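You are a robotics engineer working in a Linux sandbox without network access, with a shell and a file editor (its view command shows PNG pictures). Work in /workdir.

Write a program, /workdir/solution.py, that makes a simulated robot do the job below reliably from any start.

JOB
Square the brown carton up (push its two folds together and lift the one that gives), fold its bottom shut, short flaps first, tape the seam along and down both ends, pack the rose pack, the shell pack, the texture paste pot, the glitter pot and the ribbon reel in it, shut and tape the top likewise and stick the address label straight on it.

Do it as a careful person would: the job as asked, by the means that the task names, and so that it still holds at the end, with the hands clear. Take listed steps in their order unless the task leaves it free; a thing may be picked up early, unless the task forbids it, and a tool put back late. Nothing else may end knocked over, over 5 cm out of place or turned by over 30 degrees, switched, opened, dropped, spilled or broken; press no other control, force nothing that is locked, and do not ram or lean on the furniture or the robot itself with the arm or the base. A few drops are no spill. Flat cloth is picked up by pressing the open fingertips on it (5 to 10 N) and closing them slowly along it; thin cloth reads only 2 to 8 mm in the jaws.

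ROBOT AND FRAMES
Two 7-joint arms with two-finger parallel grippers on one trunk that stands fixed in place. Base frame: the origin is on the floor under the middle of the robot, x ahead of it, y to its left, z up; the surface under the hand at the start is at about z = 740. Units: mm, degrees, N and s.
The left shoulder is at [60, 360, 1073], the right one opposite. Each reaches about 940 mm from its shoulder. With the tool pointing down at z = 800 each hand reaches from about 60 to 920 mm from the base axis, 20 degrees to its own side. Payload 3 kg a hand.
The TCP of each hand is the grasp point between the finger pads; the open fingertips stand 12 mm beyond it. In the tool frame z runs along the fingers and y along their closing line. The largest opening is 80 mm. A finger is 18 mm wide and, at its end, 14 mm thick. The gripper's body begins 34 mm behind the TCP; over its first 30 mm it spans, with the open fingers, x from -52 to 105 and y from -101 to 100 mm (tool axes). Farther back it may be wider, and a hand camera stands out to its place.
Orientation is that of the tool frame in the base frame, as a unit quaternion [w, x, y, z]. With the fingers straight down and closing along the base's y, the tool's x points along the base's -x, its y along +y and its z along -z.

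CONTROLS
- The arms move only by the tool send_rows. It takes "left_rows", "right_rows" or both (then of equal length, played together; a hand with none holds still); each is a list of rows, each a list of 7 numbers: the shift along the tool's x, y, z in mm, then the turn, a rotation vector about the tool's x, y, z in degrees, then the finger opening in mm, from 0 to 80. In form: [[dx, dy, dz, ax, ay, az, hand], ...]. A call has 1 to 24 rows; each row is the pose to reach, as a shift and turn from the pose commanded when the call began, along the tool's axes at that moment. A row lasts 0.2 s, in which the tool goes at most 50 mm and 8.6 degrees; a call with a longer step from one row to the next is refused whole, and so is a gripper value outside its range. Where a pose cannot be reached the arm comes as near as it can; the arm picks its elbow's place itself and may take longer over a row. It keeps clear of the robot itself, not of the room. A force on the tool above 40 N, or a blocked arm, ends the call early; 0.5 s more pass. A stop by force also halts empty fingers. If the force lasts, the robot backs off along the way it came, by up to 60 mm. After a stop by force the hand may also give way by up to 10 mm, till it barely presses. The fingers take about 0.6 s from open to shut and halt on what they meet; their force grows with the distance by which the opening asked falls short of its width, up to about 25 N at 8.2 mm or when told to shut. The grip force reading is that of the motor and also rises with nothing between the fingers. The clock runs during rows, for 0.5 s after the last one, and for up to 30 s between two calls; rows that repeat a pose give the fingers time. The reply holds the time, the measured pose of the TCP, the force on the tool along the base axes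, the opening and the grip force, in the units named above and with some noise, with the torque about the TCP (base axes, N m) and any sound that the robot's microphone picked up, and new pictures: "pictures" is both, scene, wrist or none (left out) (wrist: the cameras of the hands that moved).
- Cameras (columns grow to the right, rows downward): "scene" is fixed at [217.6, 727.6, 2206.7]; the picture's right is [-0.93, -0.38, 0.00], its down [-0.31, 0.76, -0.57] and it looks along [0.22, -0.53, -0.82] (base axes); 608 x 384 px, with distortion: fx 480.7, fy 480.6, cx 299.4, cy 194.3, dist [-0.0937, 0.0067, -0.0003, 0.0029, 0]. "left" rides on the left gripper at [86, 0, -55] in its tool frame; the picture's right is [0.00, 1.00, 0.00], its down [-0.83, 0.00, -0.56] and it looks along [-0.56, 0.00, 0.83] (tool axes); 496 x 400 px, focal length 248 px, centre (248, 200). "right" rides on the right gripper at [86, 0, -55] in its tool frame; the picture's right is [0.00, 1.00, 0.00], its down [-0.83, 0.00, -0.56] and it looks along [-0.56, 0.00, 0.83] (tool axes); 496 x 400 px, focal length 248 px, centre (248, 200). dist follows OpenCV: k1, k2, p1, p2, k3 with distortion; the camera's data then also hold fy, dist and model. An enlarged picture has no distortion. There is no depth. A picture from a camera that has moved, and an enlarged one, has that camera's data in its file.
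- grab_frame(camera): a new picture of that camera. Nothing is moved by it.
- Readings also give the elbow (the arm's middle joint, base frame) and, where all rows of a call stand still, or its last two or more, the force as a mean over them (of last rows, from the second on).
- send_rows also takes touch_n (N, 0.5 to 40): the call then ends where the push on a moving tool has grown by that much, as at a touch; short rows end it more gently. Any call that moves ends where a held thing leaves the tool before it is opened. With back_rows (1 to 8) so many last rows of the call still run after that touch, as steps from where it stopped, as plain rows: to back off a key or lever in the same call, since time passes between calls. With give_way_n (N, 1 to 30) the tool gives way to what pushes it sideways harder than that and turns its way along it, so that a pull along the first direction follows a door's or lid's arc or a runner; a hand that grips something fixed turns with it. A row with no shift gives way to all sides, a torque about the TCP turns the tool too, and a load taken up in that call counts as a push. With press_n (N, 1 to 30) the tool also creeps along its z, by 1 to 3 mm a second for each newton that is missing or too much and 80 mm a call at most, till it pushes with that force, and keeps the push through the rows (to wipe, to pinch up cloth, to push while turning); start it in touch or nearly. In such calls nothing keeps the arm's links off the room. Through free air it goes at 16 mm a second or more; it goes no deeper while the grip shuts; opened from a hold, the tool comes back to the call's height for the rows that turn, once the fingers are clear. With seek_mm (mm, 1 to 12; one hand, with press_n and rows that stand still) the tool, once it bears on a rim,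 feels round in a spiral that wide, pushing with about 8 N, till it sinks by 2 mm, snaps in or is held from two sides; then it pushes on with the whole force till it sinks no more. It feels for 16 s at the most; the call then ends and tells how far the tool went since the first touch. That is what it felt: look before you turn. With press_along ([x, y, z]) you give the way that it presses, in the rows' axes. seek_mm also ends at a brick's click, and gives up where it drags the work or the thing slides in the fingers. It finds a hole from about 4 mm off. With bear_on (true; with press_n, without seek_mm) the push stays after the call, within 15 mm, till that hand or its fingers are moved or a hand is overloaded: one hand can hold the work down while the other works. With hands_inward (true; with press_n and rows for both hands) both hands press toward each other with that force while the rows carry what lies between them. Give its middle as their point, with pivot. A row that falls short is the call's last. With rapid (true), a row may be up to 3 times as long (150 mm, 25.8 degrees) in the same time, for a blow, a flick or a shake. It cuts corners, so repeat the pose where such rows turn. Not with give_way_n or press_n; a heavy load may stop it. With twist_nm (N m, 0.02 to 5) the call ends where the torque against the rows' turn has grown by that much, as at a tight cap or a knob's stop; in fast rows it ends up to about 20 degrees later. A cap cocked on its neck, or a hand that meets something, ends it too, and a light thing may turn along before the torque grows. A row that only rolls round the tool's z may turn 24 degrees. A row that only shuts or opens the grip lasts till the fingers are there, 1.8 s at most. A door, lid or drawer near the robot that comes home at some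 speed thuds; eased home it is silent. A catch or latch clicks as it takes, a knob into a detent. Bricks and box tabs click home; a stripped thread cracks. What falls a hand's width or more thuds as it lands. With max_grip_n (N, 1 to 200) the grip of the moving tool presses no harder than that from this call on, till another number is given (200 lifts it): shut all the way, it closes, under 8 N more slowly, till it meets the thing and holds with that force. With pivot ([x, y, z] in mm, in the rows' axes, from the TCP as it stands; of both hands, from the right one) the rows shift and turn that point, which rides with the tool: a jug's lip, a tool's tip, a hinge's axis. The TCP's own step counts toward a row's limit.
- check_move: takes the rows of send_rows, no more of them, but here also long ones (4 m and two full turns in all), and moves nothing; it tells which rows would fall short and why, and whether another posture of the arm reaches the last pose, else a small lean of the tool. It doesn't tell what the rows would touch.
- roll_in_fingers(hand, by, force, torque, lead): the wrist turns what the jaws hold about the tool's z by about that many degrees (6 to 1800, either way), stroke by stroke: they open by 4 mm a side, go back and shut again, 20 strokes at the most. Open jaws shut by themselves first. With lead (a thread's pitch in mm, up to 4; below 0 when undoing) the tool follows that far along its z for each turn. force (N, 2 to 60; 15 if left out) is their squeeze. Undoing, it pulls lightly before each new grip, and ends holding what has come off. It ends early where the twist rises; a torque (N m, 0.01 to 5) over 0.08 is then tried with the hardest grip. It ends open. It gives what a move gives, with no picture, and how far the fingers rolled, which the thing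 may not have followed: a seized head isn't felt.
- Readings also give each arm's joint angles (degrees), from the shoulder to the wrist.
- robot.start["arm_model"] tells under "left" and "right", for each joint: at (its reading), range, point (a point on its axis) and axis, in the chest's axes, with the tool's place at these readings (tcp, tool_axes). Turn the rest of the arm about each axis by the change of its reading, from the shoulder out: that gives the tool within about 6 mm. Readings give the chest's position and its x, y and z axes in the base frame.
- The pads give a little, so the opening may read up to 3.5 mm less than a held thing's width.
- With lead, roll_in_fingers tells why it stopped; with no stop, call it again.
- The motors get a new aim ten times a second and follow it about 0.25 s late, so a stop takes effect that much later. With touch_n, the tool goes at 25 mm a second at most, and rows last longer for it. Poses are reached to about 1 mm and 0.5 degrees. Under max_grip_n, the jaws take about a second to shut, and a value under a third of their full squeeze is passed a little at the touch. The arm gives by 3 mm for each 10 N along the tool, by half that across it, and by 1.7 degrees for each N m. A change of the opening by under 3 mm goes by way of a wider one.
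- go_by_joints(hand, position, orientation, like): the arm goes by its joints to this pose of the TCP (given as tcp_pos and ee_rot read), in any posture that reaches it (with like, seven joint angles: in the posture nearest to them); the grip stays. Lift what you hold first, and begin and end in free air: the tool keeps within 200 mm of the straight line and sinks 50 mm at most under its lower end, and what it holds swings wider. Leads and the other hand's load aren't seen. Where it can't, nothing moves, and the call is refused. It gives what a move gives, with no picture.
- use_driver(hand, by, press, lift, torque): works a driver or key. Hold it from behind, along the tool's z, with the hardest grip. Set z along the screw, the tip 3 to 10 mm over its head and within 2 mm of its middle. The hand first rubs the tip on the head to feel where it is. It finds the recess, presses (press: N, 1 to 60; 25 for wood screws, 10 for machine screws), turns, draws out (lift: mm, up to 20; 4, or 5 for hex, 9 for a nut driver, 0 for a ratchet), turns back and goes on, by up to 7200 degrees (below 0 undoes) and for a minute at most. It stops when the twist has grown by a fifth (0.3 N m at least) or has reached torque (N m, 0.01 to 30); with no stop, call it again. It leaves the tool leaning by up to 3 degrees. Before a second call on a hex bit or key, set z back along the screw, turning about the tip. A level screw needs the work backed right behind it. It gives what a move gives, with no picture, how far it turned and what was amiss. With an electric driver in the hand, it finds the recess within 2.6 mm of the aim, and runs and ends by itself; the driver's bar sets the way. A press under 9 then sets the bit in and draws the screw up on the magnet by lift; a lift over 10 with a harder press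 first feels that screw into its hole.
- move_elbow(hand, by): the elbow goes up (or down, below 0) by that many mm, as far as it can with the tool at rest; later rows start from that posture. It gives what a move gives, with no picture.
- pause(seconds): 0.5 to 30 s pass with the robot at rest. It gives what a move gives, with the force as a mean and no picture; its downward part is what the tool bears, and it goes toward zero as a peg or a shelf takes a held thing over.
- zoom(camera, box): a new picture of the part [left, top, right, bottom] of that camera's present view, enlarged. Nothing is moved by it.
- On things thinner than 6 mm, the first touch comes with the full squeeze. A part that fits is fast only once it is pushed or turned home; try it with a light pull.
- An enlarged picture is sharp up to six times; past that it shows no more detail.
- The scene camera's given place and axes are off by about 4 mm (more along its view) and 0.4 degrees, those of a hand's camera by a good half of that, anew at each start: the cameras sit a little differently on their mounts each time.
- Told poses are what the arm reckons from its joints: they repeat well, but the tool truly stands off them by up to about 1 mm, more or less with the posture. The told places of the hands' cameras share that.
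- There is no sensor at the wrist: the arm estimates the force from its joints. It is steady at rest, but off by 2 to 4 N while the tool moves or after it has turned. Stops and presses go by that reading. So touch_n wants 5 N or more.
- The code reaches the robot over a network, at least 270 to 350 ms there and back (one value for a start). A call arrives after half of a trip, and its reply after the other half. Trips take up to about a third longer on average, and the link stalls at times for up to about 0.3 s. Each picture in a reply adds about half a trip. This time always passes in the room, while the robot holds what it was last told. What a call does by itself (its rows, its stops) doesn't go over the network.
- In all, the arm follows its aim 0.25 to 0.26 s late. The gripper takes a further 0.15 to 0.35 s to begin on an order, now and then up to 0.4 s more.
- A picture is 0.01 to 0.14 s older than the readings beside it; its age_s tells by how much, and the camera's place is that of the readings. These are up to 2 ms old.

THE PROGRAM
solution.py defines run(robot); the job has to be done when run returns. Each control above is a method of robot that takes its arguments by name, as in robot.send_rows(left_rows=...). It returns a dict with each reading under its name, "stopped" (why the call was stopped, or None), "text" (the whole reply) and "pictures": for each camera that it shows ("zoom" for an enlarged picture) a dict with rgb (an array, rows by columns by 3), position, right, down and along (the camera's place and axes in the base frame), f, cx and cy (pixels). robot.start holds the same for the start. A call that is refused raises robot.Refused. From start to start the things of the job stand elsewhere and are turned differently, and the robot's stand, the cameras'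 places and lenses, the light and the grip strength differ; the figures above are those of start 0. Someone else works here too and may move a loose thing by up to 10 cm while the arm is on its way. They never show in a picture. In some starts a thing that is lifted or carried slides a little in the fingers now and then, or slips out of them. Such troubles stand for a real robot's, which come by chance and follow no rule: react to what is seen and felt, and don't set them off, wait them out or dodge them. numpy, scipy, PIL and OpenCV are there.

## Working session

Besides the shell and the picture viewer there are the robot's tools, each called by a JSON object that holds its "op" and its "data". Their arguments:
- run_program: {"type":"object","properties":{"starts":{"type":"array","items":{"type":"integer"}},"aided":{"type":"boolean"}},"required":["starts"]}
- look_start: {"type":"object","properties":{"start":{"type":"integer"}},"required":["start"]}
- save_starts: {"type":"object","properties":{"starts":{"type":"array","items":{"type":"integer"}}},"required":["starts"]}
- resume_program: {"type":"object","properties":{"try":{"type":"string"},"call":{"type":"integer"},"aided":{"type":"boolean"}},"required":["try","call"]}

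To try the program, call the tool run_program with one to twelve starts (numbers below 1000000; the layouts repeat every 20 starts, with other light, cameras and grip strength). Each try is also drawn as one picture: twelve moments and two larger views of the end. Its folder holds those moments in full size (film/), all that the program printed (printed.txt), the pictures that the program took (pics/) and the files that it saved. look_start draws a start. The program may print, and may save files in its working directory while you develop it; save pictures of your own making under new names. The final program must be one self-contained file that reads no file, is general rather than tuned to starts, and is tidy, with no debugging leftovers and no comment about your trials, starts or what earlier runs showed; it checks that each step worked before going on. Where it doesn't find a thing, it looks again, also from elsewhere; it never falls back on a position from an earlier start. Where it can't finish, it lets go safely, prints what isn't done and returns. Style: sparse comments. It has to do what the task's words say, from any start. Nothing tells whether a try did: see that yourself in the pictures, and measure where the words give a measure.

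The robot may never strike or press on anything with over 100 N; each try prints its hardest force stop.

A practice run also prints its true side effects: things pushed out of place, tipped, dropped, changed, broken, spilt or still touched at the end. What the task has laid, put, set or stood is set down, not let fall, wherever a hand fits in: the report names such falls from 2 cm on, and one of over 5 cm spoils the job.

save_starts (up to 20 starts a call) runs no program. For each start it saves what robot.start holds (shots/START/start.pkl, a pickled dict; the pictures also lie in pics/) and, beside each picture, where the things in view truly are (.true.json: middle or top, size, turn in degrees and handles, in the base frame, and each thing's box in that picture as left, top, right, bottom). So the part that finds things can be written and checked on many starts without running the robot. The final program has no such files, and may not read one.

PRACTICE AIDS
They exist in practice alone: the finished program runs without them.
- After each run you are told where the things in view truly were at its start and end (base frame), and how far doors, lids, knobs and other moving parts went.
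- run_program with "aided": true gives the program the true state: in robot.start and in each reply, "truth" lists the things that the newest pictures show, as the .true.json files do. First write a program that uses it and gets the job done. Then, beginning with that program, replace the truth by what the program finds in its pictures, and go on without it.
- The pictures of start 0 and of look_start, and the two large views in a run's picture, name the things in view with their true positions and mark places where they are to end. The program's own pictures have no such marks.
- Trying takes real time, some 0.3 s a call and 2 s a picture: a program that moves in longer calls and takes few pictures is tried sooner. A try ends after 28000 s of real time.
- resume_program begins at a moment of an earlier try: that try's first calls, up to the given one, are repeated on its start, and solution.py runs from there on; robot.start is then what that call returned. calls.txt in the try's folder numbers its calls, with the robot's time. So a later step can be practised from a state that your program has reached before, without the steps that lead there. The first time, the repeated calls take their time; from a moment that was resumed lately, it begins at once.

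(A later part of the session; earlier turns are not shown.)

```bash
cd /workdir && cat src/job.py
```

```text
FLAP, CARD = 71.0, 3.5
HALF_LONG, HALF_WIDE = 101.75, 71.75
LONG_HINGE, SHORT_HINGE = 50.7, 46.7
ON_FLAPS, ON_BOTTOM = LONG_HINGE + FLAP, LONG_HINGE + CARD / 2
GUN_HIGH = vec(560, -420, 1100), turn(Z, 10) @ DOWN
SIDE = {'left': 1, 'right': -1}
OTHER = {'left': 'right', 'right': 'left'}
GA = -65.5
LABEL, LABEL_HEIGHT = 'address label', 75

# Where the fingertips go along the carton, the hand's lean there, the thing's slant, and the grip's depth and offset.
BERTHS = {'rose pack': (-56, 10, 35, 10, 29), 'shell pack': (52, 7, 42, 8, 27), 'texture paste pot': (55, 10, 0, 12, 0),
          'glitter pot': (-56, 10, 0, 12, 0), 'ribbon reel': (-4, -7, 0, 10, 0)}


def touch(point, side, tilt, opening=0):
    """The fingertips' lowest edge at point, the camera toward side and the hand leaning that way."""
    t = np.radians(tilt)
    R = tool(-Z * np.cos(t) - side * np.sin(t), side)
    return point - R @ vec(9 * np.sign(tilt), 0, 12), R, opening


def sin(deg):
    return np.sin(np.radians(deg))


def cos(deg):
    return np.cos(np.radians(deg))


def hand_points(opening):
    blocks = (((-9, 9), opening / 2 + 14, (12,)), ((-11, 11), opening / 2 + 26, (-7,)), ((-52,), 22, (-44, -79)),
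              ((73, 105), 25, (-41,)), ((-45, 0, 45), 35, (-110, -160, -220)), *(((-19, 19), y, (-34, -105)) for y in range(21, 102, 20)))
    return np.array([(x, s * y, z) for xs, y, zs in blocks for x in xs for z in zs for s in (-1, 1)], float)


def clearance(points, blocks):
    """The least distance of the points from upright blocks (top face, half sides, rounding)."""
    least = np.inf
    for top, half, rounding in blocks:
        d = points - top.mid
        aside = np.linalg.norm(np.maximum(np.abs(d @ np.c_[top.a, top.b]) - half, 0), axis=1) - rounding
        least = min(least, np.maximum(aside, d[:, 2]).min())
    return least


class Packer(Arms):
    def __init__(self, robot):
        super().__init__(robot)
        self.lens = {h: np.zeros(3) for h in HANDS}
        self.wood = {h: None for h in HANDS}
        self.things, self.packed = {}, []

    def picture(self, h):
        return self.robot.grab_frame(camera=h)['pictures'][h]

    def shot(self, h):
        return Shot(self.picture(h), self.width(h), self.lens[h], self.wood[h])

    def rise(self, h, z):
        p, R = self.pose(h)
        if p[2] < z - 5:
            self.move(h, vec(p[0], p[1], z))

    def park(self, h):
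        p = vec(410, 360 if h == 'left' else -520, 1120)
        if np.linalg.norm(self.pos(h) - p) > 20:
            self.rise(h, 1060)
            self.ready(h, [(p, DOWN)])

    def peer(self, h, eye):
        """A shot straight down from eye, or aslant from nearer by where the arm is too short."""
        for lean, back in ((24, 0), (14, 55), (4, 115), (-6, 185)):
            R = turn(Y, lean) @ DOWN
            p = eye - back * X - R @ LENS
            if self.chain[h].follow([(p, R)])[1] > 8:
                break
        self.rise(h, min(p[2], 1060))
        self.grip[h] = 80
        self.ready(h, [(p, R)])
        if self.width(h) < 78:
            self.move(h, grip=80)
        return self.shot(h)

    def search(self, what, find, y):
        for x, aside in ((580, 0), (470, -90), (680, -90), (680, 70), (470, 70)):
            found = find(self.peer('right', vec(x, y + aside, 1220)))
            if found:
                return found
        raise Stuck('the %s is not to be seen' % what)

    def survey(self):
        pics = {h: [self.robot.start['pictures'][h]] for h in HANDS}
        self.path({'left': [(vec(420, 130, 1230), DOWN, 80)], 'right': [(vec(290, -330, 1230), DOWN, 80)]})
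        pics['right'].append(self.picture('right'))
        self.move('right', vec(420, -400, 1230))
        shots = []
        for h in HANDS:
            pics[h].append(self.picture(h))
            offset = lens_offset(pics[h])
            self.lens[h] = self.lens[h] if offset is None else offset
            shots.append(Shot(pics[h][-1], 80, self.lens[h]))
            self.wood[h] = shots[-1].wood
        self.box = find_flat(shots[1]) or self.search('flat carton', find_flat, -280)
        self.gun = find_gun(shots[1]) or self.search('tape gun', find_gun, -540)
        self.bench = Bench(shots, find_front(Shot(pics['right'][1], 80, self.lens['right'])), self.box)
        self.note_things(shots[0])
        spots = self.bench.spots(112)
        room = self.bench.clear(spots, 10, field(-105, 160, -75, 75) + field(-101, 101, -175, 175))
        mid = spots[np.argmax(np.minimum(room, 25) - 0.1 * np.linalg.norm((spots - (545, -190)) * (1.5, 1), axis=1))]
        self.station = Place(mid, np.interp(mid[0], (520, 620), (15, 7)), TABLE)

    def see_flat(self):
        self.park('left')
        for dx, height, within in ((0, 400, 130), (-80, 480, 300), (60, 480, 300)):
            flat = find_flat(self.peer('right', self.box.at(z=height) + dx * X), self.box.mid, within)
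            if flat:
                self.box = flat
                return flat
        raise Stuck('the flat carton is not to be seen')

    def see_box(self, sides, ends=None, size=(206, 152, 14), h='right'):
        """Finds the carton from above; sides and ends are the heights of its outline."""
        for height, within in ((240, 110), (240, 110), (330, 200), (240, 110), (240, 110)):
            self.view = self.peer(h, self.box.at(z=sides + height))
            box = find_box(self.view, self.box, within, size, sides, ends or (sides, sides))
            if box:
                moved, self.box = np.linalg.norm(box.mid - self.box.mid), box
                if moved < 35:
                    return box
        raise Stuck('the carton does not look as it should')

    def slide_flat(self):
        """Slides the flat carton to where both hands fit beside its folds, bottom flaps toward the robot."""
        outline = field(-172, 172, -121, 121)
        need = outline + field(-292, -172, -24, 24) + field(-250, -172, -105, 105) + field(172, 245, -20, 20)
        spots, best = self.bench.spots(82), (-np.inf,)
        for deg in range(-100, -79, 5):
            worth = (np.minimum(self.bench.clear(spots, deg, need), 28) - 0.4 * abs(deg + 90)
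                     - 0.06 * np.linalg.norm(spots - (530, -290), axis=1))
            best = max(best, (worth.max(), deg, np.argmax(worth)))
        goal = Place(spots[best[2]], best[1], TABLE)
        for _ in range(7):
            flat = self.see_flat()
            by = wrap(goal.deg - flat.deg)
            if abs(by) < 4 and np.linalg.norm(goal.mid - flat.mid) < 12:
                return
            by, parts = np.clip(by + 3 * np.sign(by), -110, 110), np.linspace(0.2, 1, 5)
            room = np.min([self.bench.clear(mids, deg, outline) for t in parts for mids, deg in (
                (flat.mid[:2] + (spots - flat.mid[:2]) * t, flat.deg + 0.1 * by * t), (spots, flat.deg + by * (0.1 + 0.8 * t)),
                (spots + (goal.mid[:2] - spots) * t, flat.deg + by * (0.9 + 0.1 * t)))], axis=0)
            via = spots[np.argmax(np.minimum(room, 25) - 0.03 * np.linalg.norm(spots - (flat.mid + goal.mid)[:2] / 2, axis=1))]

            def on(mid, part, z):
                return touch(Place(mid, flat.deg + by * part, TABLE).at(15, 0, z), heading(180 + by * (part - 0.5)), 0, 80)

            self.ready('right', [on(flat.mid, 0, 90), on(flat.mid, 0, 8), on(via, 0.5, 8), on(goal.mid, 1, 8)])
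            self.move('right', *on(flat.mid, 0, 20))
            self.move('right', *on(flat.mid, 0, -2), touch_n=7)
            z = self.pos('right')[2] - TABLE - 12 - 2
            self.path({'right': [on(flat.mid, 0, z), on(via, 0.1, z), on(via, 0.9, z), on(goal.mid, 1, z)]}, speed=80, spin=25)
            self.move('right', *on(goal.mid, 1, 60))
        raise Stuck('the flat carton does not slide into place')

    def square(self):
        flat = self.box

        def stop(tilt, z, back=0):
            return touch(flat.at(-177 - back - 18 * cos(tilt), 0, z), -flat.a, tilt)

        R = tool(-Z * cos(12) - flat.a * sin(12), -flat.b)
        outer = np.sign(R[:, 1] @ flat.a)

        def hook(tip, opening=70):
            return tip - R @ vec(0, outer * opening / 2, 12), R, opening

        def swing(deg):
            return 140 * (flat.a * cos(deg) + Z * sin(deg))

        self.ready('right', [hook(flat.at(182, 0, 110)), hook(flat.at(182, 0, 6)), hook(flat.at(-70, 0, 110))])
        self.ready('left', [stop(8, 110), stop(8, 0), stop(26, 0)])
        self.path({'left': [stop(8, 60), stop(8, 10)], 'right': [hook(flat.at(182, 0, 60)), hook(flat.at(182, 0, 7.5))]}, speed=100)
        self.move('left', *stop(8, -6), touch_n=7, speed=12)
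        floor = self.pos('left')[2] - stop(8, 0)[0][2] + 0.3
        self.move('left', *stop(8, floor))
        if not self.move('right', *hook(flat.at(145, 0, 7.5)), touch_n=7, speed=15):
            raise Stuck('the fingers missed the folds')
        crease = self.pos('right') + R @ vec(0, outer * 35, 12) - swing(0)
        self.move('right', *hook(crease + swing(0) - 16 * flat.a), speed=20, hold=2)
        crease += flat.a * (self.force('right') @ flat.a / 1.3 - 16)
        for deg, newtons in ((0, 26), (4, 27), (12, 24), (25, 15), (45, 7), (62, 5), (77, 4)):
            self.path({'right': [hook(crease + swing(deg) - newtons / 1.3 * flat.a, np.interp(deg, (12, 62), (70, 40)))],
                       'left': [stop(np.interp(deg, (12, 70), (8, 26)), floor)]}, speed=30, hold=1)
        self.move('right', self.aim['right'][0] - swing(77) / 7, touch_n=12, speed=12)
        hub = self.pos('right') - swing(77)
        self.move('right', hub + swing(78) * 0.96, hold=1)
        self.move('left', *stop(26, 130, 110), speed=120)
        self.path({'right': [(hub + swing(deg) * np.interp(deg, (100, 134), (0.96, 0.975)),) for deg in range(88, 138, 7)]},
                  speed=35, hold=8)
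        self.path({'right': [(hub + swing(deg) + Z * 2,) for deg in (130, 120, 110, 100, 90)] + [(hub + swing(80) + Z * 60,)]}, speed=60)
        self.park('left')
        self.box = Place(flat.at(-72), flat.deg, TABLE)
        self.see_box(147, size=(202, 243, 4))

    def tip_over(self, start, end, half, first, lift):
        """Clamps the carton between both hands at start and sets it down at end, a quarter turn away from the robot."""
        def clamp(h, t, z, deg, gap):
            now = Place(start.mid + (end.mid - start.mid) * t, start.deg + (end.deg - start.deg) * t, z)
            inward = -SIDE[h] * now.b
            R = turn(now.b, deg) @ tool(inward * cos(27) - Z * sin(27), Z)
            return now.mid - inward * (half + gap) - R @ vec(9, 0, 12), R, 50

        def both(*ways, **opts):
            return self.path({h: [clamp(h, *w) for w in ways] for h in HANDS}, **opts)

        last, low, down = first + 90, start.mid[2], end.mid[2]
        for h in HANDS[::-1]:
            self.ready(h, [clamp(h, *w) for w in ((0, 1070, 0, 70), (0, low, first, 20), (1, down, last, 0))])
        both((0, low + 50, first, 35), (0, low, first, 15), speed=150)
        both((0, low, first, -3.5), speed=25, hold=2)
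        both(*[(t, TABLE + lift, first + 90 * t, -3.5) for t in np.linspace(0, 1, 7)], (1, down + 10, last, -3.5), speed=100, spin=25)
        both((1, down, last, -3.5), speed=25, hold=1)
        both((1, down, last, 15), (1, down + 60, last / 2, 45), (1, 1060, 0, 70), speed=150)
        self.park('left')

    def stand_up(self):
        box = self.box
        self.box = Place((max(box.mid[0], self.bench.front + 95), box.mid[1]), box.deg, TABLE)
        self.tip_over(box.place(-4, -20, 98.5, 90), self.box.place(0, 25, ON_FLAPS + 20, 90), 103.5, -30, 190)
        self.carry(2 * ON_FLAPS)

    def carry(self, height):
        """Takes the open carton to the station by a long flap."""
        goal = self.station
        for _ in range(4):
            box = self.see_box(height, (height - 4,) * 2)
            by = wrap(goal.deg - box.deg - 25, 180) + 25
            if abs(by) < 5 and np.linalg.norm(box.mid - goal.mid) < 14:
                self.box = Place(box.mid, goal.deg - by, TABLE)
                self.box.skew = box.skew
                return

            def pinch(t, z, opening=None):
                now = Place(box.mid + (goal.mid - box.mid) * t, goal.deg - by * (1 - t), TABLE)
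                return now.at(0, -HALF_WIDE, height - 15 + z), tool(-Z, -now.a), opening

            self.ready('right', [pinch(0, 70), pinch(0, 0), pinch(0.5, 0), pinch(1, 0)])
            self.move('right', *pinch(0, 0, 60), speed=100)
            self.move('right', grip=0, hold=2)
            if self.width('right') > 1:
                self.path({'right': [pinch(t, 30) for t in np.linspace(0, 1, 5)] + [pinch(1, 0)]}, speed=100)
            self.move('right', grip=40, hold=2)
            self.box = goal
        raise Stuck('the carton does not stay in its place')

    def fold(self, level):
        """Folds the upper flaps of the carton, whose middle is at level, and leaves the left hand pressing them shut."""
        rim = level + ON_FLAPS
        for end in (1, -1):
            box = self.box
            hinge = heading(box.deg + 90 + box.skew)
            inward = -end * np.cross(hinge, Z)

            def edge(deg, z):
                return touch(box.at(end * HALF_LONG, 0, level + SHORT_HINGE + FLAP * cos(deg) + 1.75 * sin(deg) + z)
                             - 35 * hinge + inward * (FLAP * sin(deg) - 5), -hinge, 0)

            self.grip['right'] = 0
            self.ready('right', [edge(0, 45), edge(90, 0)])
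            self.move('right', *edge(0, 8), hold=2)
            self.move('right', *edge(0, -4.5), speed=25, hold=1)
            self.path({'right': [edge(deg, z) for deg, z in ((8, -4.5), (16, -4), (30, -2), (45, -1.5), (60, -1), (75, -1), (90, -1), (108, -1))]}, speed=50, hold=1)
            self.path({'right': [edge(80, 3), edge(60, 3), edge(45, 3), edge(45, 70)]}, speed=150)
            self.see_box(rim, (rim - 4 if end > 0 else level + SHORT_HINGE, level + SHORT_HINGE))
        box = self.box

        def pin(z):
            return touch(box.at(0, 36, level + SHORT_HINGE + 1.75 + z), box.b, 0, 80)

        def push(h, deg, gap=0):
            return self.outside(h, level, deg, gap)

        self.ready('right', [(push('right', 0, 60)[0] + 130 * Z, push('right', 0)[1]), push('right', 0), push('right', 90)])
        self.move('right', *push('right', 0, 50))
        self.ready('left', [pin(130), pin(0), push('left', 0, 30), push('left', 85), self.press(level, -72, 0, 0, 40)])
        self.move('left', *pin(50))
        self.move('left', *pin(-10), speed=60, hold=1)
        self.path({'right': [push('right', deg) for deg in range(-24, 90, 12)]}, speed=50, hold=1)
        self.path({'left': [pin(90), (pin(90)[0] + 110 * box.b, push('left', 0)[1], 0), push('left', 0, 50), push('left', -22)]})
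        self.path({'left': [push('left', deg) for deg in range(-11, 90, 11)]}, speed=50, hold=1)
        self.path({'left': [push('left', 60, 3), push('left', 40, 5), self.press(level, -30, 40, 75, 70, 80), self.press(level, -72, 12, 65, 40, 80)]}, speed=120)
< truncated lines 293-331 >
...ight': [handle(z, 0) for z in (3, 9, 18, 30, 48, 300)]}, speed=120)
                return
        raise Stuck('the tape gun could not be taken up')

    def tape(self, level):
        self.gun_home, rolled = None, False
        for _ in range(4):
            with suppress(Slipped):
                self.take_gun()
                if not rolled:
                    away = self.roll_tape(level)
                    rolled = True
                    self.move('left', *self.press(level, 0, 100, 130, 90))
                    self.park('left')
                    self.path({'right': away})
                self.put_back('right')
                self.see_box(level + ON_BOTTOM, size=(201, 145, 2))
                for end in (-1, 1):
                    R = touch(Z, end * self.box.a, -10)[1]
                    self.ready('right', [(self.box.at(end * 250, 0, level + 0.4 * (ON_FLAPS - level) + 250) - R @ LENS, R)])
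                    self.shot('right')
                return
        raise Stuck('the tape gun keeps slipping')

    def roll_tape(self, level):
        """Rolls the tape up the far end, along the seam and down the near end, cuts it, and tells the way back."""
        box, droop, out = self.box, 0, 0

        def roller(a, z, lean, b=0):
            head, back = box.a * sin(lean) - Z * cos(lean), box.a * cos(lean) + Z * sin(lean)
            R = tool(box.b * cos(droop) + head * sin(droop), -head)
            return box.at(a, b, level + z) - 170.5 * head + 32.5 * back - out * box.b, R, 0

        def roll(*ways, speed=50, **opts):
            self.path({'right': [roller(*w) for w in ways]}, speed=speed, spin=20, hold=2, **opts)
            return self.force('right')

        self.path({'right': [GUN_HIGH, roller(125, 255 - level, 30, -100), roller(135, 110, 0, -20)]})
        seen = gun_in_hand(self.shot('right'), *self.pose('right'))
        if not seen or seen[0] > 5:
            # The side of the carton pushes a drooped head straight.
            self.path({'right': [roller(60, 110, 0, -175), roller(60, 25, 0, -175)]})
            roll((60, 25, 0, -101))
            self.path({'right': [roller(60, 25, 0, -130), roller(60, 110, 0, -130), roller(135, 110, 0)]}, speed=120)
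            seen = gun_in_hand(self.shot('right'), *self.pose('right'))
        if not seen:
            raise Stuck('the tape gun sits askew in the fingers')
        droop, out = seen
        roll((135, 80, 0), (130, 0, 0), speed=120)
        idle = roll((123, 0, 0))
        wall = 111.0
        for _ in range(4):
            lack = 5 - (roll((wall, 0, 0)) - idle) @ box.a
            if abs(lack) < 1.5:
                break
            wall -= np.clip(lack, -4, 4)
        roll((wall, 48, 0))
        idle = roll((wall + 7, 58, 8), (110, 78, 22), (96, 78, 30))
        self.move('right', *roller(96, 50, 30), touch_n=7, speed=15)
        top = self.pos('right')[2] - roller(96, 0, 30)[0][2] - 2.5
        for a, lean in ((96, 30), (55, 30), (5, 35), (-45, 40), (-98, 45)):
            top += np.clip(0.3 * ((roll((a, top, lean)) - idle)[2] - 8), -2.5, 6)
            if a == 55:
                self.path({'left': [self.press(level, *w) for w in ((-72, 0, 20, 40), (-50, 55, 20, 65), (0, 58, 20, 90))]}, speed=100)
                self.move('left', *self.press(level, 0, 58, -10, 90), speed=40, hold=1)
        roll((-105, top + 4, 48), (-113, top, 55), (-108.5, top - 4.5, 55))
        idle = roll((-113, top, 55), (-119, top - 5, 58), (-121, top - 18, 58))
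        wall = -111.0
        for z in top - np.arange(18, 70, 10):
            wall += np.clip(0.6 * (6 + (roll((wall - 7, z + 5, 58), (wall - 7, z, 58), (wall, z, 58)) - idle) @ box.a), -3, 3)
        for lean in (48, 43, 39, 35):
            roll((wall - 2, z, lean))
            if 'snap' in self.last['text']:
                break
        roll((-145, z + 5, 42), (-145, 130, 30), speed=100)
        return [roller(125, 255 - level, 30, -100), GUN_HIGH]

    def turn_over(self):
        box, goal = self.see_box(ON_FLAPS + ON_BOTTOM, size=(201, 145, 2)), self.station
        halfway = goal.place(deg=-12)
        self.tip_over(box.place(-15, 0, ON_FLAPS), halfway.place(z=118.5), 73.5, -30, 185)
        self.box = halfway.place(-33)
        box = self.see_box(207, size=(170, 145, 3))
        self.tip_over(box.place(9, 0, 103.5), goal.place(z=ON_BOTTOM + 24), 73.5, -60, 145)
        self.box = goal
        self.see_box(ON_BOTTOM + ON_FLAPS, (ON_BOTTOM + ON_FLAPS - 4,) * 2)

    def outside(self, h, level, deg, gap=0):
        """The shut fingers on the outside of a long flap that leans inward by deg."""
        side = SIDE[h] * self.box.b
        up, out = Z * cos(deg) - side * sin(deg), Z * sin(deg) + side * cos(deg)
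        R = tool(-Z - side, side)
        point = self.box.at(z=level + LONG_HINGE) + side * HALF_WIDE + up * (55 - max(deg, 0) / 9)
        return point + out * (1.75 + gap + 9 * abs(R[:, 0] @ out)) - 12 * R[:, 2], R, 0

    def spread(self):
        """Bends both long top flaps outward, to let a hand down to the rim."""
        def inside(h, deg, z=0):
            side = SIDE[h] * self.box.b
            return touch(self.box.at(z=ON_BOTTOM + LONG_HINGE + 55 * cos(deg) + 1.75 * sin(deg) + z)
                         + side * (HALF_WIDE + 55 * sin(deg) - 1.75 * cos(deg)), side, 20)

        for h in HANDS[::-1]:
            self.grip[h] = 0
            self.ready(h, [inside(h, 20, 90), inside(h, -14), inside(h, 100)])
        self.path({h: [inside(h, -14, 40), inside(h, -14)] for h in HANDS}, speed=100)
        self.path({h: [inside(h, deg) for deg in (0, 15, 30, 45, 60, 75, 90, 100)] for h in HANDS}, speed=60, hold=1)
        self.path({h: [inside(h, deg, z) for deg, z in ((75, 2), (50, 2), (45, 130))] for h in HANDS}, speed=120)
        self.see_spread()

    def note_things(self, shot):
        """Notes where the label and the goods outside the carton are, and tells which ones the shot shows."""
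        found = {name: find_good(shot, name, vec(*shot.eye[:2], TABLE + 6 + GOODS[name][3]), 420)
                 for name in GOODS if name not in self.packed}
        found[LABEL] = find_label(shot, vec(*shot.eye[:2], TABLE + LABEL_HEIGHT), 520)
        found = {name: top for name, top in found.items() if top}
        self.things.update(found)
        return found

    def hunt(self, name):
        near = [top.mid for other, top in self.things.items() if other == name or name not in self.things]
        eyes = [vec(self.bench.front + x, y, 1170) for y in (100, 330, -200, -480) for x in (230, 80)]
        for eye in ([np.mean(near, axis=0) + vec(-20, 0, 300)] if near else []) + eyes:
            h = 'left' if eye[1] > -110 else 'right'
            self.park(OTHER[h])
            if name in self.note_things(self.peer(h, eye)):
                return self.things[name]
        raise Stuck('the %s is not to be seen' % name)

    def berth(self, name, z=0):
        a, lean = BERTHS[name][:2]
        R = touch(Z, -np.sign(a) * self.box.a, lean)[1]
        return self.box.at(a, 0, ON_BOTTOM * 2 - 46 * cos(lean) + 19 * abs(sin(lean)) + z) - 12 * R[:, 2], R

    def plan_pick(self, name):
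        """The hand and the pose for taking a thing so that it hangs as wanted in the carton."""
        top, width, (_, lean, hang, depth, offset) = self.things[name], GOODS[name][2], BERTHS[name]
        blocks = [(self.box.place(z=150), (92, 120), 10), (self.box.place(z=172), (95, 65), 10)]
        for other, place in self.things.items():
            if other == LABEL:
                blocks += [(place, (35, 20), 10), (place.place(38), (50, 50), 10)]
            elif other != name:
                a, b = np.array(GOODS[other][1:3]) / 2
                blocks.append((place, (0, 0), a) if a == b else (place, (a - 5, b - 5), 5))
        options = []
        for deg in (0, 180) if hang else range(0, 360, 15):
            for tilt in np.linspace(hang, lean, 4) if hang else (0,):
                for sway in (0, -4, 4, -8, 8) if hang else (0,):
                    side = heading(top.deg + deg)
                    R = turn(side, sway) @ touch(Z, side, lean - tilt)[1]
                    p = top.mid - depth * Z - offset * side - 12 * R[:, 2]
                    room = clearance(p + hand_points(width + 14) @ R.T, blocks)
                    options.append((-4 * min(room, 6) - 0.1 * min(room, 20) - 0.5 * tilt + abs(sway), p, R, (deg, tilt, sway, room)))
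        for _, p, R, info in sorted(options, key=lambda o: o[0]):
            look = turn(Z, azimuth(-R[:, 0])) @ turn(Y, 15) @ DOWN
            poses = [(top.mid + z * Z - 35 * look[:, 0], look) for z in (230, 95)]
            poses += [(p, R), (p + 230 * Z, R), self.berth(name, 190), self.berth(name)]
            spare, h = max((self.chain[h].follow(poses)[1], h) for h in HANDS)
            if spare > 8:
                return h, poses
        raise Stuck('the %s is out of reach' % name)

    def take(self, name):
        """Takes a thing up and tells the hand, or None if the thing was not where it had been seen."""
        top, width = self.hunt(name), GOODS[name][2]
        h, poses = self.plan_pick(name)
        p, R = poses[2]
        self.park(OTHER[h])
        self.grip[h] = 80
        self.ready(h, poses)
        self.move(h, *poses[1])
        now = find_good(self.shot(h), name, top.mid, 120)
        if not now or np.linalg.norm(now.mid - top.mid) > 14:
            return None
        on_top = now.mid - R @ vec(-9 * np.sign(R[2, 0]), 0, 12)
        self.path({h: [(on_top + 50 * Z, R, 0), (on_top + 6 * Z,)]}, speed=100, hold=1)
        if not self.move(h, on_top - 12 * Z, touch_n=6, speed=10):
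            return None
        p = p + now.mid - top.mid + Z * min(self.pos(h)[2] - on_top[2], 0)
        self.path({h: [(on_top + 15 * Z,), (p + 26 * Z, R, width + 14)]}, speed=100, hold=3)
        if self.move(h, p, touch_n=10):
            return None
        self.move(h, grip=0, hold=2)
        if abs(self.width(h) + 1.5 - width) > 5:
            self.move(h, grip=width + 14, hold=2)
            return None
        self.taken_at[h] = p, R
        self.move(h, p + 230 * Z, speed=150)
        return h

    def stow(self, h, name):
        self.move(h, *self.berth(name, 190), speed=150)
        self.shot(h)
        self.move(h, *self.berth(name, 50), speed=100)
        self.move(h, *self.berth(name, -8), speed=40, hold=2)
        self.shot(h)
        del self.taken_at[h]
        self.move(h, grip=GOODS[name][2] + 8, hold=3)
        self.move(h, *self.berth(name, 190))

    def see_spread(self, h='right'):
        self.park(OTHER[h])
        self.see_box(148, (170, 170), (206, 256, 8), h)

    def pack(self, name):
        for _ in range(6):
            with suppress(Slipped):
                h = self.take(name)
                if h:
                    self.stow(h, name)
                    self.see_spread(h)
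                    self.packed.append(name)
                    del self.things[name]
                    return
        raise Stuck('the %s could not be packed' % name)

    def raise_flaps(self):
        self.see_spread()
        for h in HANDS[::-1]:
            self.grip[h] = 0
            p, R, _ = self.outside(h, ON_BOTTOM, -52, 25)
            aside = p + SIDE[h] * self.box.b * 25
            self.ready(h, [(aside + 150 * Z, R), (p, R), self.outside(h, ON_BOTTOM, 48)])
            self.path({h: [(aside + 20 * Z,), (p,)]}, speed=120)
        self.path({h: [self.outside(h, ON_BOTTOM, deg) for deg in np.linspace(-52, 14, 7)] for h in HANDS}, speed=50, hold=1)
        self.path({h: [self.outside(h, ON_BOTTOM, -10, 40)] for h in HANDS}, speed=100)
        self.park('left')
        self.see_box(ON_BOTTOM + ON_FLAPS, (ON_BOTTOM + ON_FLAPS - 4,) * 2)

    def label(self):
        def pinch(place, a, z, pitch, opening=None):
            R = tool(place.a * cos(pitch) - Z * sin(pitch), place.b)
            return place.at(a, 0, z) - 12 * R[:, 2], R, opening

        def dab(a, z, b=0, bearing=-45, tilt=35):
            return touch(goal.at(a, b, z), heading(goal.deg + bearing), tilt)

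        goal = self.box.place(-3, 33, 2 * ON_BOTTOM)
        sheet = self.hunt(LABEL)
        self.ready('left', [pinch(sheet, -70, 200, 35), pinch(sheet, -70, 0, 35), pinch(sheet, -12, 140, 35),
                            pinch(goal, 0, 110, 50), pinch(goal, -24, 11, 50)])
        self.move('left', *pinch(sheet, -70, 70, 35))
        self.shot('left')
        self.move('left', *pinch(sheet, -70, 0, 35, 36), speed=100)
        self.move('left', *pinch(sheet, -30, 0, 35), speed=40)
        self.path({'left': [pinch(sheet, -28, 7, 35, 20), pinch(sheet, -28, 8, 35, 5)]}, speed=20, hold=3)
        self.move('left', grip=0, hold=5, give_way_n=4)
        self.path({'left': [pinch(sheet, a, z, 35) for a, z in ((-27, 14), (-24, 24), (-19, 36), (-13, 52))]}, speed=25)
        self.path({'left': [pinch(sheet, -12, 140, 35), pinch(goal, 2, 110, 50), pinch(goal, 2, 70, 50)]}, speed=150)
        self.grip['right'] = 0
        self.ready('right', [dab(130, 130), dab(30, 0), dab(-30, 0, 0, -90, 0)])
        self.move('right', *dab(100, 70))
        self.shot('right')
        self.path({'left': [pinch(goal, a, z, 50) for a, z in ((2, 59), (-8, 50), (-17, 35), (-22.5, 21), (-24.5, 12.5))]},
                  speed=25, hold=1)
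        self.path({'right': [dab(60, 25), dab(28, 8)]}, speed=80)
        self.move('right', *dab(28, -3), speed=15, hold=2)
        self.move('left', *pinch(goal, -21, 16, 50, 10), hold=3)
        self.move('left', *pinch(goal, -55, 28, 50), speed=20)
        self.path({'left': [pinch(goal, -70, 60, 50), pinch(goal.place(0, 260), -70, 150, 50)]})
        self.park('left')
        for a, b in ((0, 14), (-30, 14), (-30, -14), (0, -14), (30, -14), (30, 14)):
            self.path({'right': [(self.aim['right'][0] + 14 * Z,), dab(a, 6, b, -90, 0)]}, speed=80, hold=1)
            self.move('right', *dab(a, -3, b, -90, 0), speed=12, hold=2)
        self.see_box(105, size=(201, 145, 2))

    def clear_hands(self):
        for h in HANDS * 2:
            with suppress(Stuck, self.robot.Refused):
                self.put_back(h)
                self.park(h)

    def steps(self):
        return [('finding the carton and the tape gun', self.survey),
                ('laying the carton ready', self.slide_flat),
                ('squaring it up', self.square),
                ('standing it up', self.stand_up),
                ('folding the bottom', self.fold, ON_FLAPS),
                ('taping the bottom', self.tape, ON_FLAPS),
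                ('turning it over', self.turn_over),
                ('opening the top', self.spread),
                *[('packing the ' + name, self.pack, name) for name in GOODS],
                ('raising the top flaps', self.raise_flaps),
                ('folding the top', self.fold, ON_BOTTOM),
                ('taping the top', self.tape, ON_BOTTOM),
                ('sticking the label on', self.label)]
```

```bash
cd /workdir && sed -n 288,335p src/job.py; cat src/core.py src/kin.py src/main.py
```

```text
        self.move('left', *pin(-10), speed=60, hold=1)
        self.path({'right': [push('right', deg) for deg in range(-24, 90, 12)]}, speed=50, hold=1)
        self.path({'left': [pin(90), (pin(90)[0] + 110 * box.b, push('left', 0)[1], 0), push('left', 0, 50), push('left', -22)]})
        self.path({'left': [push('left', deg) for deg in range(-11, 90, 11)]}, speed=50, hold=1)
        self.path({'left': [push('left', 60, 3), push('left', 40, 5), self.press(level, -30, 40, 75, 70, 80), self.press(level, -72, 12, 65, 40, 80)]}, speed=120)
        self.path({'left': [self.press(level, -72, 6, 30, 40, 80), self.press(level, -72, 0, -7, 40)]}, speed=50, hold=1)
        self.move('right', *push('right', 80, 120))
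        self.see_box(level + ON_BOTTOM, size=(201, 145, 2))

    def press(self, level, a, b, z, bearing, opening=60):
        """The left hand on the shut flaps, leaning toward the robot (bearing 0) or the left (90)."""
        return touch(self.box.at(a, b, level + ON_BOTTOM + z), heading(self.box.deg + 180 - bearing), 40, opening)

    def put_back(self, h):
        if h in self.taken_at:
            p, R = self.taken_at[h]
            self.rise(h, 1040)
            self.ready(h, [(vec(p[0], p[1], 1060), R), (p, R)])
            self.move(h, p + 25 * Z, speed=150)
            self.move(h, p - 5 * Z, touch_n=7, speed=15)
            del self.taken_at[h]
            self.move(h, grip=min(self.width(h) + 25, 80), hold=2)
            self.move(h, p + 250 * Z)

    def take_gun(self):
        def handle(z, back=8, opening=None):
            return self.gun.at(GA - back, -27, 29 + z), tool(-Z, -self.gun.a), opening

        for _ in range(6):
            self.rise('right', 1060)
            self.grip['right'] = 80
            self.ready('right', [handle(270), handle(0)])
            self.move('right', *handle(150))
            self.gun = find_gun(self.shot('right')) or self.search('tape gun', find_gun, -540)
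            if np.linalg.norm(self.pos('right') - handle(150)[0]) > 20:
                continue
            self.move('right', *handle(55, 8, 56))
            if self.move('right', *handle(0), touch_n=12):
                continue
            self.move('right', *handle(0, 0, 32), speed=20, hold=1)
            self.move('right', grip=0, hold=2)
            if 18 < self.width('right') < 26:
                self.gun_home = self.taken_at['right'] = self.gun_home or handle(0, 0)[:2]
                self.path({'right': [handle(z, 0) for z in (3, 9, 18, 30, 48, 300)]}, speed=120)
                return
        raise Stuck('the tape gun could not be taken up')

    def tape(self, level):
"""Squares, folds, tapes, packs, seals and labels a carton with two arms."""
import re
from contextlib import suppress

import cv2
import numpy as np
from scipy.ndimage import gaussian_filter1d
from scipy.spatial.transform import Rotation as Rot

X, Y, Z = np.eye(3)
HANDS = ('left', 'right')


def vec(*a):
    return np.array(a, float)


def unit(v):
    v = np.asarray(v, float)
    return v / np.linalg.norm(v)


def turn(axis, deg):
    return Rot.from_rotvec(unit(axis) * np.radians(deg)).as_matrix()


def rotvec(R):
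    return np.degrees(Rot.from_matrix(R).as_rotvec())


def tool(z, x):
    """Tool axes with the fingers along z and the camera's side toward x."""
    z = unit(z)
    x = unit(np.asarray(x, float) - z * np.dot(x, z))
    return np.column_stack([x, np.cross(z, x), z])


def quat(R):
    q = Rot.from_matrix(R).as_quat()
    return [float(q[3]), float(q[0]), float(q[1]), float(q[2])]


DOWN = tool(-Z, -X)


class Stuck(Exception):
    """A step cannot be finished."""


class Slipped(Stuck):
    """A held thing has left the fingers."""


class Arms:
    """Moves of the two hands, given in the base frame."""

    def __init__(self, robot):
        self.robot = robot
        self.last = robot.start
        self.aim = {h: self.pose(h) for h in HANDS}
        self.chain = {h: Chain(robot.start, h) for h in HANDS}
        self.grip = {h: 80.0 if self.width(h) > 78 else self.width(h) for h in HANDS}
        self.taken_at = {}

    def pose(self, h):
        w, x, y, z = self.last[h + '_ee_rot']
        return np.array(self.last[h + '_tcp_pos'], float), Rot.from_quat([x, y, z, w]).as_matrix()

    def pos(self, h):
        return self.pose(h)[0]

    def force(self, h):
        return np.array(self.last.get(h + '_mean force', self.last[h + '_force']), float)

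    def width(self, h):
        return float(self.last[h + '_grip_width'])

    def joints(self, h):
        return np.array(self.last[h + '_joint angles'], float)

    def check_hold(self):
        if self.taken_at and 'left the tool' in (self.last['stopped'] or ''):
            self.taken_at.clear()
            raise Slipped('a thing slipped out of the fingers')

    def play(self, tracks, jolts=0, **opts):
        """Plays one (position, axes, opening) a row, going on after so many force stops. Tells whether a touch ended it."""
        for a in range(0, len(next(iter(tracks.values()))), 24):
            rows = {}
            for h, track in tracks.items():
                p0, R0 = self.aim[h]
                rows[h + '_rows'] = [[*map(float, R0.T @ (p - p0)), *map(float, rotvec(R0.T @ R)), float(g)]
                                     for p, R, g in track[a:a + 24]]
            self.last = self.robot.send_rows(**rows, **opts)
            why, short = self.last['stopped'] or '', 'out of reach' in self.last['text']
            for h, track in tracks.items():
                p, R, self.grip[h] = track[a:a + 24][-1]
                self.aim[h] = self.pose(h) if why or short else (p, R)
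            self.check_hold()
            if 'as was asked' in why:
                return True
            if 'left the tool' in why or 'limit' in why and jolts > 0:
                done = a + int(re.search(r'row (\d+)', why).group(1)) - 1
                return self.play(self.rows({h: track[done:] for h, track in tracks.items()}, 25, 20), jolts - 1, **opts)
            if why or short:
                raise Stuck(why or 'a pose is out of reach')
        return False

    def rows(self, ways, speed, spin):
        now = {h: (*self.aim[h], self.grip[h]) for h in ways}
        tracks = {h: [] for h in ways}
        for k in range(len(next(iter(ways.values())))):
            nxt = {}
            for h, way in ways.items():
                w = tuple(way[k]) + (None,) * (3 - len(way[k]))
                nxt[h] = tuple(a if b is None else np.asarray(b, float) for a, b in zip(now[h], w))
            n = 1
            for h in ways:
                n = max(n, int(np.ceil(np.linalg.norm(nxt[h][0] - now[h][0]) / (0.2 * speed) - 1e-6)),
                        int(np.ceil(np.linalg.norm(rotvec(now[h][1].T @ nxt[h][1])) / (0.2 * spin) - 1e-6)))
            for h in ways:
                (p0, R0, _), (p1, R1, g) = now[h], nxt[h]
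                r = Rot.from_matrix(R0.T @ R1).as_rotvec()
                tracks[h] += [(p0 + (p1 - p0) * i / n, R0 @ Rot.from_rotvec(r * i / n).as_matrix(), float(g))
                              for i in range(1, n + 1)]
            now = nxt
        return tracks

    def path(self, ways, speed=200.0, spin=40.0, hold=0, **opts):
        """ways: hand -> waypoints (position, axes, opening; None keeps it), passed at the same moments."""
        tracks = {h: track + track[-1:] * hold for h, track in self.rows(ways, speed, spin).items()}
        return self.play(tracks, 2 if speed <= 60 else 0, **opts)

    def move(self, h, p=None, R=None, grip=None, **opts):
        return self.path({h: [(p, R, grip)]}, **opts)

    def jump(self, h, p, R, like):
        self.last = self.robot.go_by_joints(hand=h, position=[*map(float, p)], orientation=quat(R), like=[*map(float, like)])
        self.aim[h] = self.pose(h)
        self.check_hold()
        if self.last['stopped']:
            raise Stuck(self.last['stopped'])

    def ready(self, h, poses):
        """Goes to the first of these poses, in free air, in a posture that serves for all of them."""
        q, best = self.chain[h].follow(poses)
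        _, spare = self.chain[h].follow([self.pose(h)] + list(poses), self.joints(h)[None])
        self.aim[h] = self.pose(h)
        if spare >= min(best - 2, 10) and spare > 0:
            self.move(h, *poses[0][:2], speed=240)
        else:
            self.jump(h, *poses[0][:2], q)


class Chain:
    """Kinematics of one arm in the base frame, for many postures at once."""

    def __init__(self, start, hand):
        m = start['arm_model'][hand]
        C, c = np.array(start['chest axes'], float).T, np.array(start['chest position'], float)
        self.at = np.array(m['at'], float)
        self.lo, self.hi = np.array(m['range'], float).T
        self.points = np.array(m['point'], float) @ C.T + c
        self.axes = np.array([unit(C @ np.array(a)) for a in m['axis']])
        self.skews = np.array([np.cross(np.eye(3), a) for a in self.axes])
        self.tcp = C @ np.array(m['tcp'], float) + c
        self.R = Rot.from_matrix(C @ np.array(m['tool_axes'], float).T).as_matrix()
        self.seeds = np.array([[15 - s, 25, s, 115, w, 55, r]
                               for s in (-50, 0, 50) for w in (-80, 0, 80) for r in (-150, -45, 60)], float)

    def forward(self, q):
        a = np.radians(q - self.at)[:, :, None, None]
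        turns = np.eye(3) + np.sin(a) * self.skews + (1 - np.cos(a)) * (self.skews @ self.skews)
        R, t = np.tile(np.eye(3), (len(q), 1, 1)), 0.0
        points, axes = np.zeros((2, len(q), 7, 3))
        for i in range(7):
            points[:, i], axes[:, i] = R @ self.points[i] + t, R @ self.axes[i]
            R = R @ turns[:, i]
            t = points[:, i] - R @ self.points[i]
        return R @ self.tcp + t, R @ self.R, points, axes

    def inverse(self, p, R, q, rounds):
        """The postures reached from q, and how many degrees each has to spare (below 0: not reached)."""
        mid, half = (self.lo + self.hi) / 2, (self.hi - self.lo) / 2
        for k in range(rounds + 1):
            p1, R1, points, axes = self.forward(q)
            err = np.c_[(p - p1) / 300, Rot.from_matrix(R @ R1.transpose(0, 2, 1)).as_rotvec()]
            size = np.linalg.norm(err, axis=1)
            if k == rounds:
                break
            Jt = np.concatenate([np.cross(axes, p1[:, None] - points) / 300, axes], axis=2)
            J = Jt.transpose(0, 2, 1)
            Ji = Jt @ np.linalg.inv(J @ Jt + 2e-3 * np.eye(6))
            dq = Ji @ (err * np.minimum(1, 0.6 / (size[:, None] + 1e-9)))[..., None]
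            if k < rounds - 3:
                strain = ((q - mid) / half) ** 5 + q * vec(0, 0, 0.002, 0, 0, 0, 0)
                dq -= 0.4 * (np.eye(7) - Ji @ J) @ strain[..., None]
            q = np.clip(q + np.degrees(np.clip(dq[..., 0], -0.6, 0.6)), self.lo, self.hi)
        spare = np.minimum(np.minimum(q - self.lo, self.hi - q).min(axis=1), (q[:, 3] - 28) / 2)
        return q, np.where(size < 0.006, spare, -1 - 100 * size)

    def follow(self, poses, seeds=None):
        """The best first posture for passing through poses, and the least it has to spare on the way."""
        first, spare = self.inverse(*poses[0][:2], self.seeds if seeds is None else seeds, 25)
        q = first
        for (p0, R0, *_), (p1, R1, *_) in zip(poses, poses[1:]):
            r = Rot.from_matrix(R0.T @ R1).as_rotvec()
            n = int(max(np.linalg.norm(p1 - p0) / 80, np.linalg.norm(r) / 0.3)) + 1
            for i in range(1, n + 1):
                q, s = self.inverse(p0 + (p1 - p0) * i / n, R0 @ Rot.from_rotvec(r * i / n).as_matrix(), q, 7)
                spare = np.minimum(spare, s)
        k = np.argmax(np.minimum(spare, 25) - 0.05 * np.abs(first[:, 2]))
        return first[k], spare[k]

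def run(robot):
    packer = Packer(robot)
    steps = packer.steps()
    for k, (_, step, *args) in enumerate(steps):
        try:
            step(*args)
        except (Stuck, robot.Refused) as why:
            print('Stopped: %s. Not done: %s.' % (why, ', '.join(name for name, *_ in steps[k:])))
            break
    packer.clear_hands()
```

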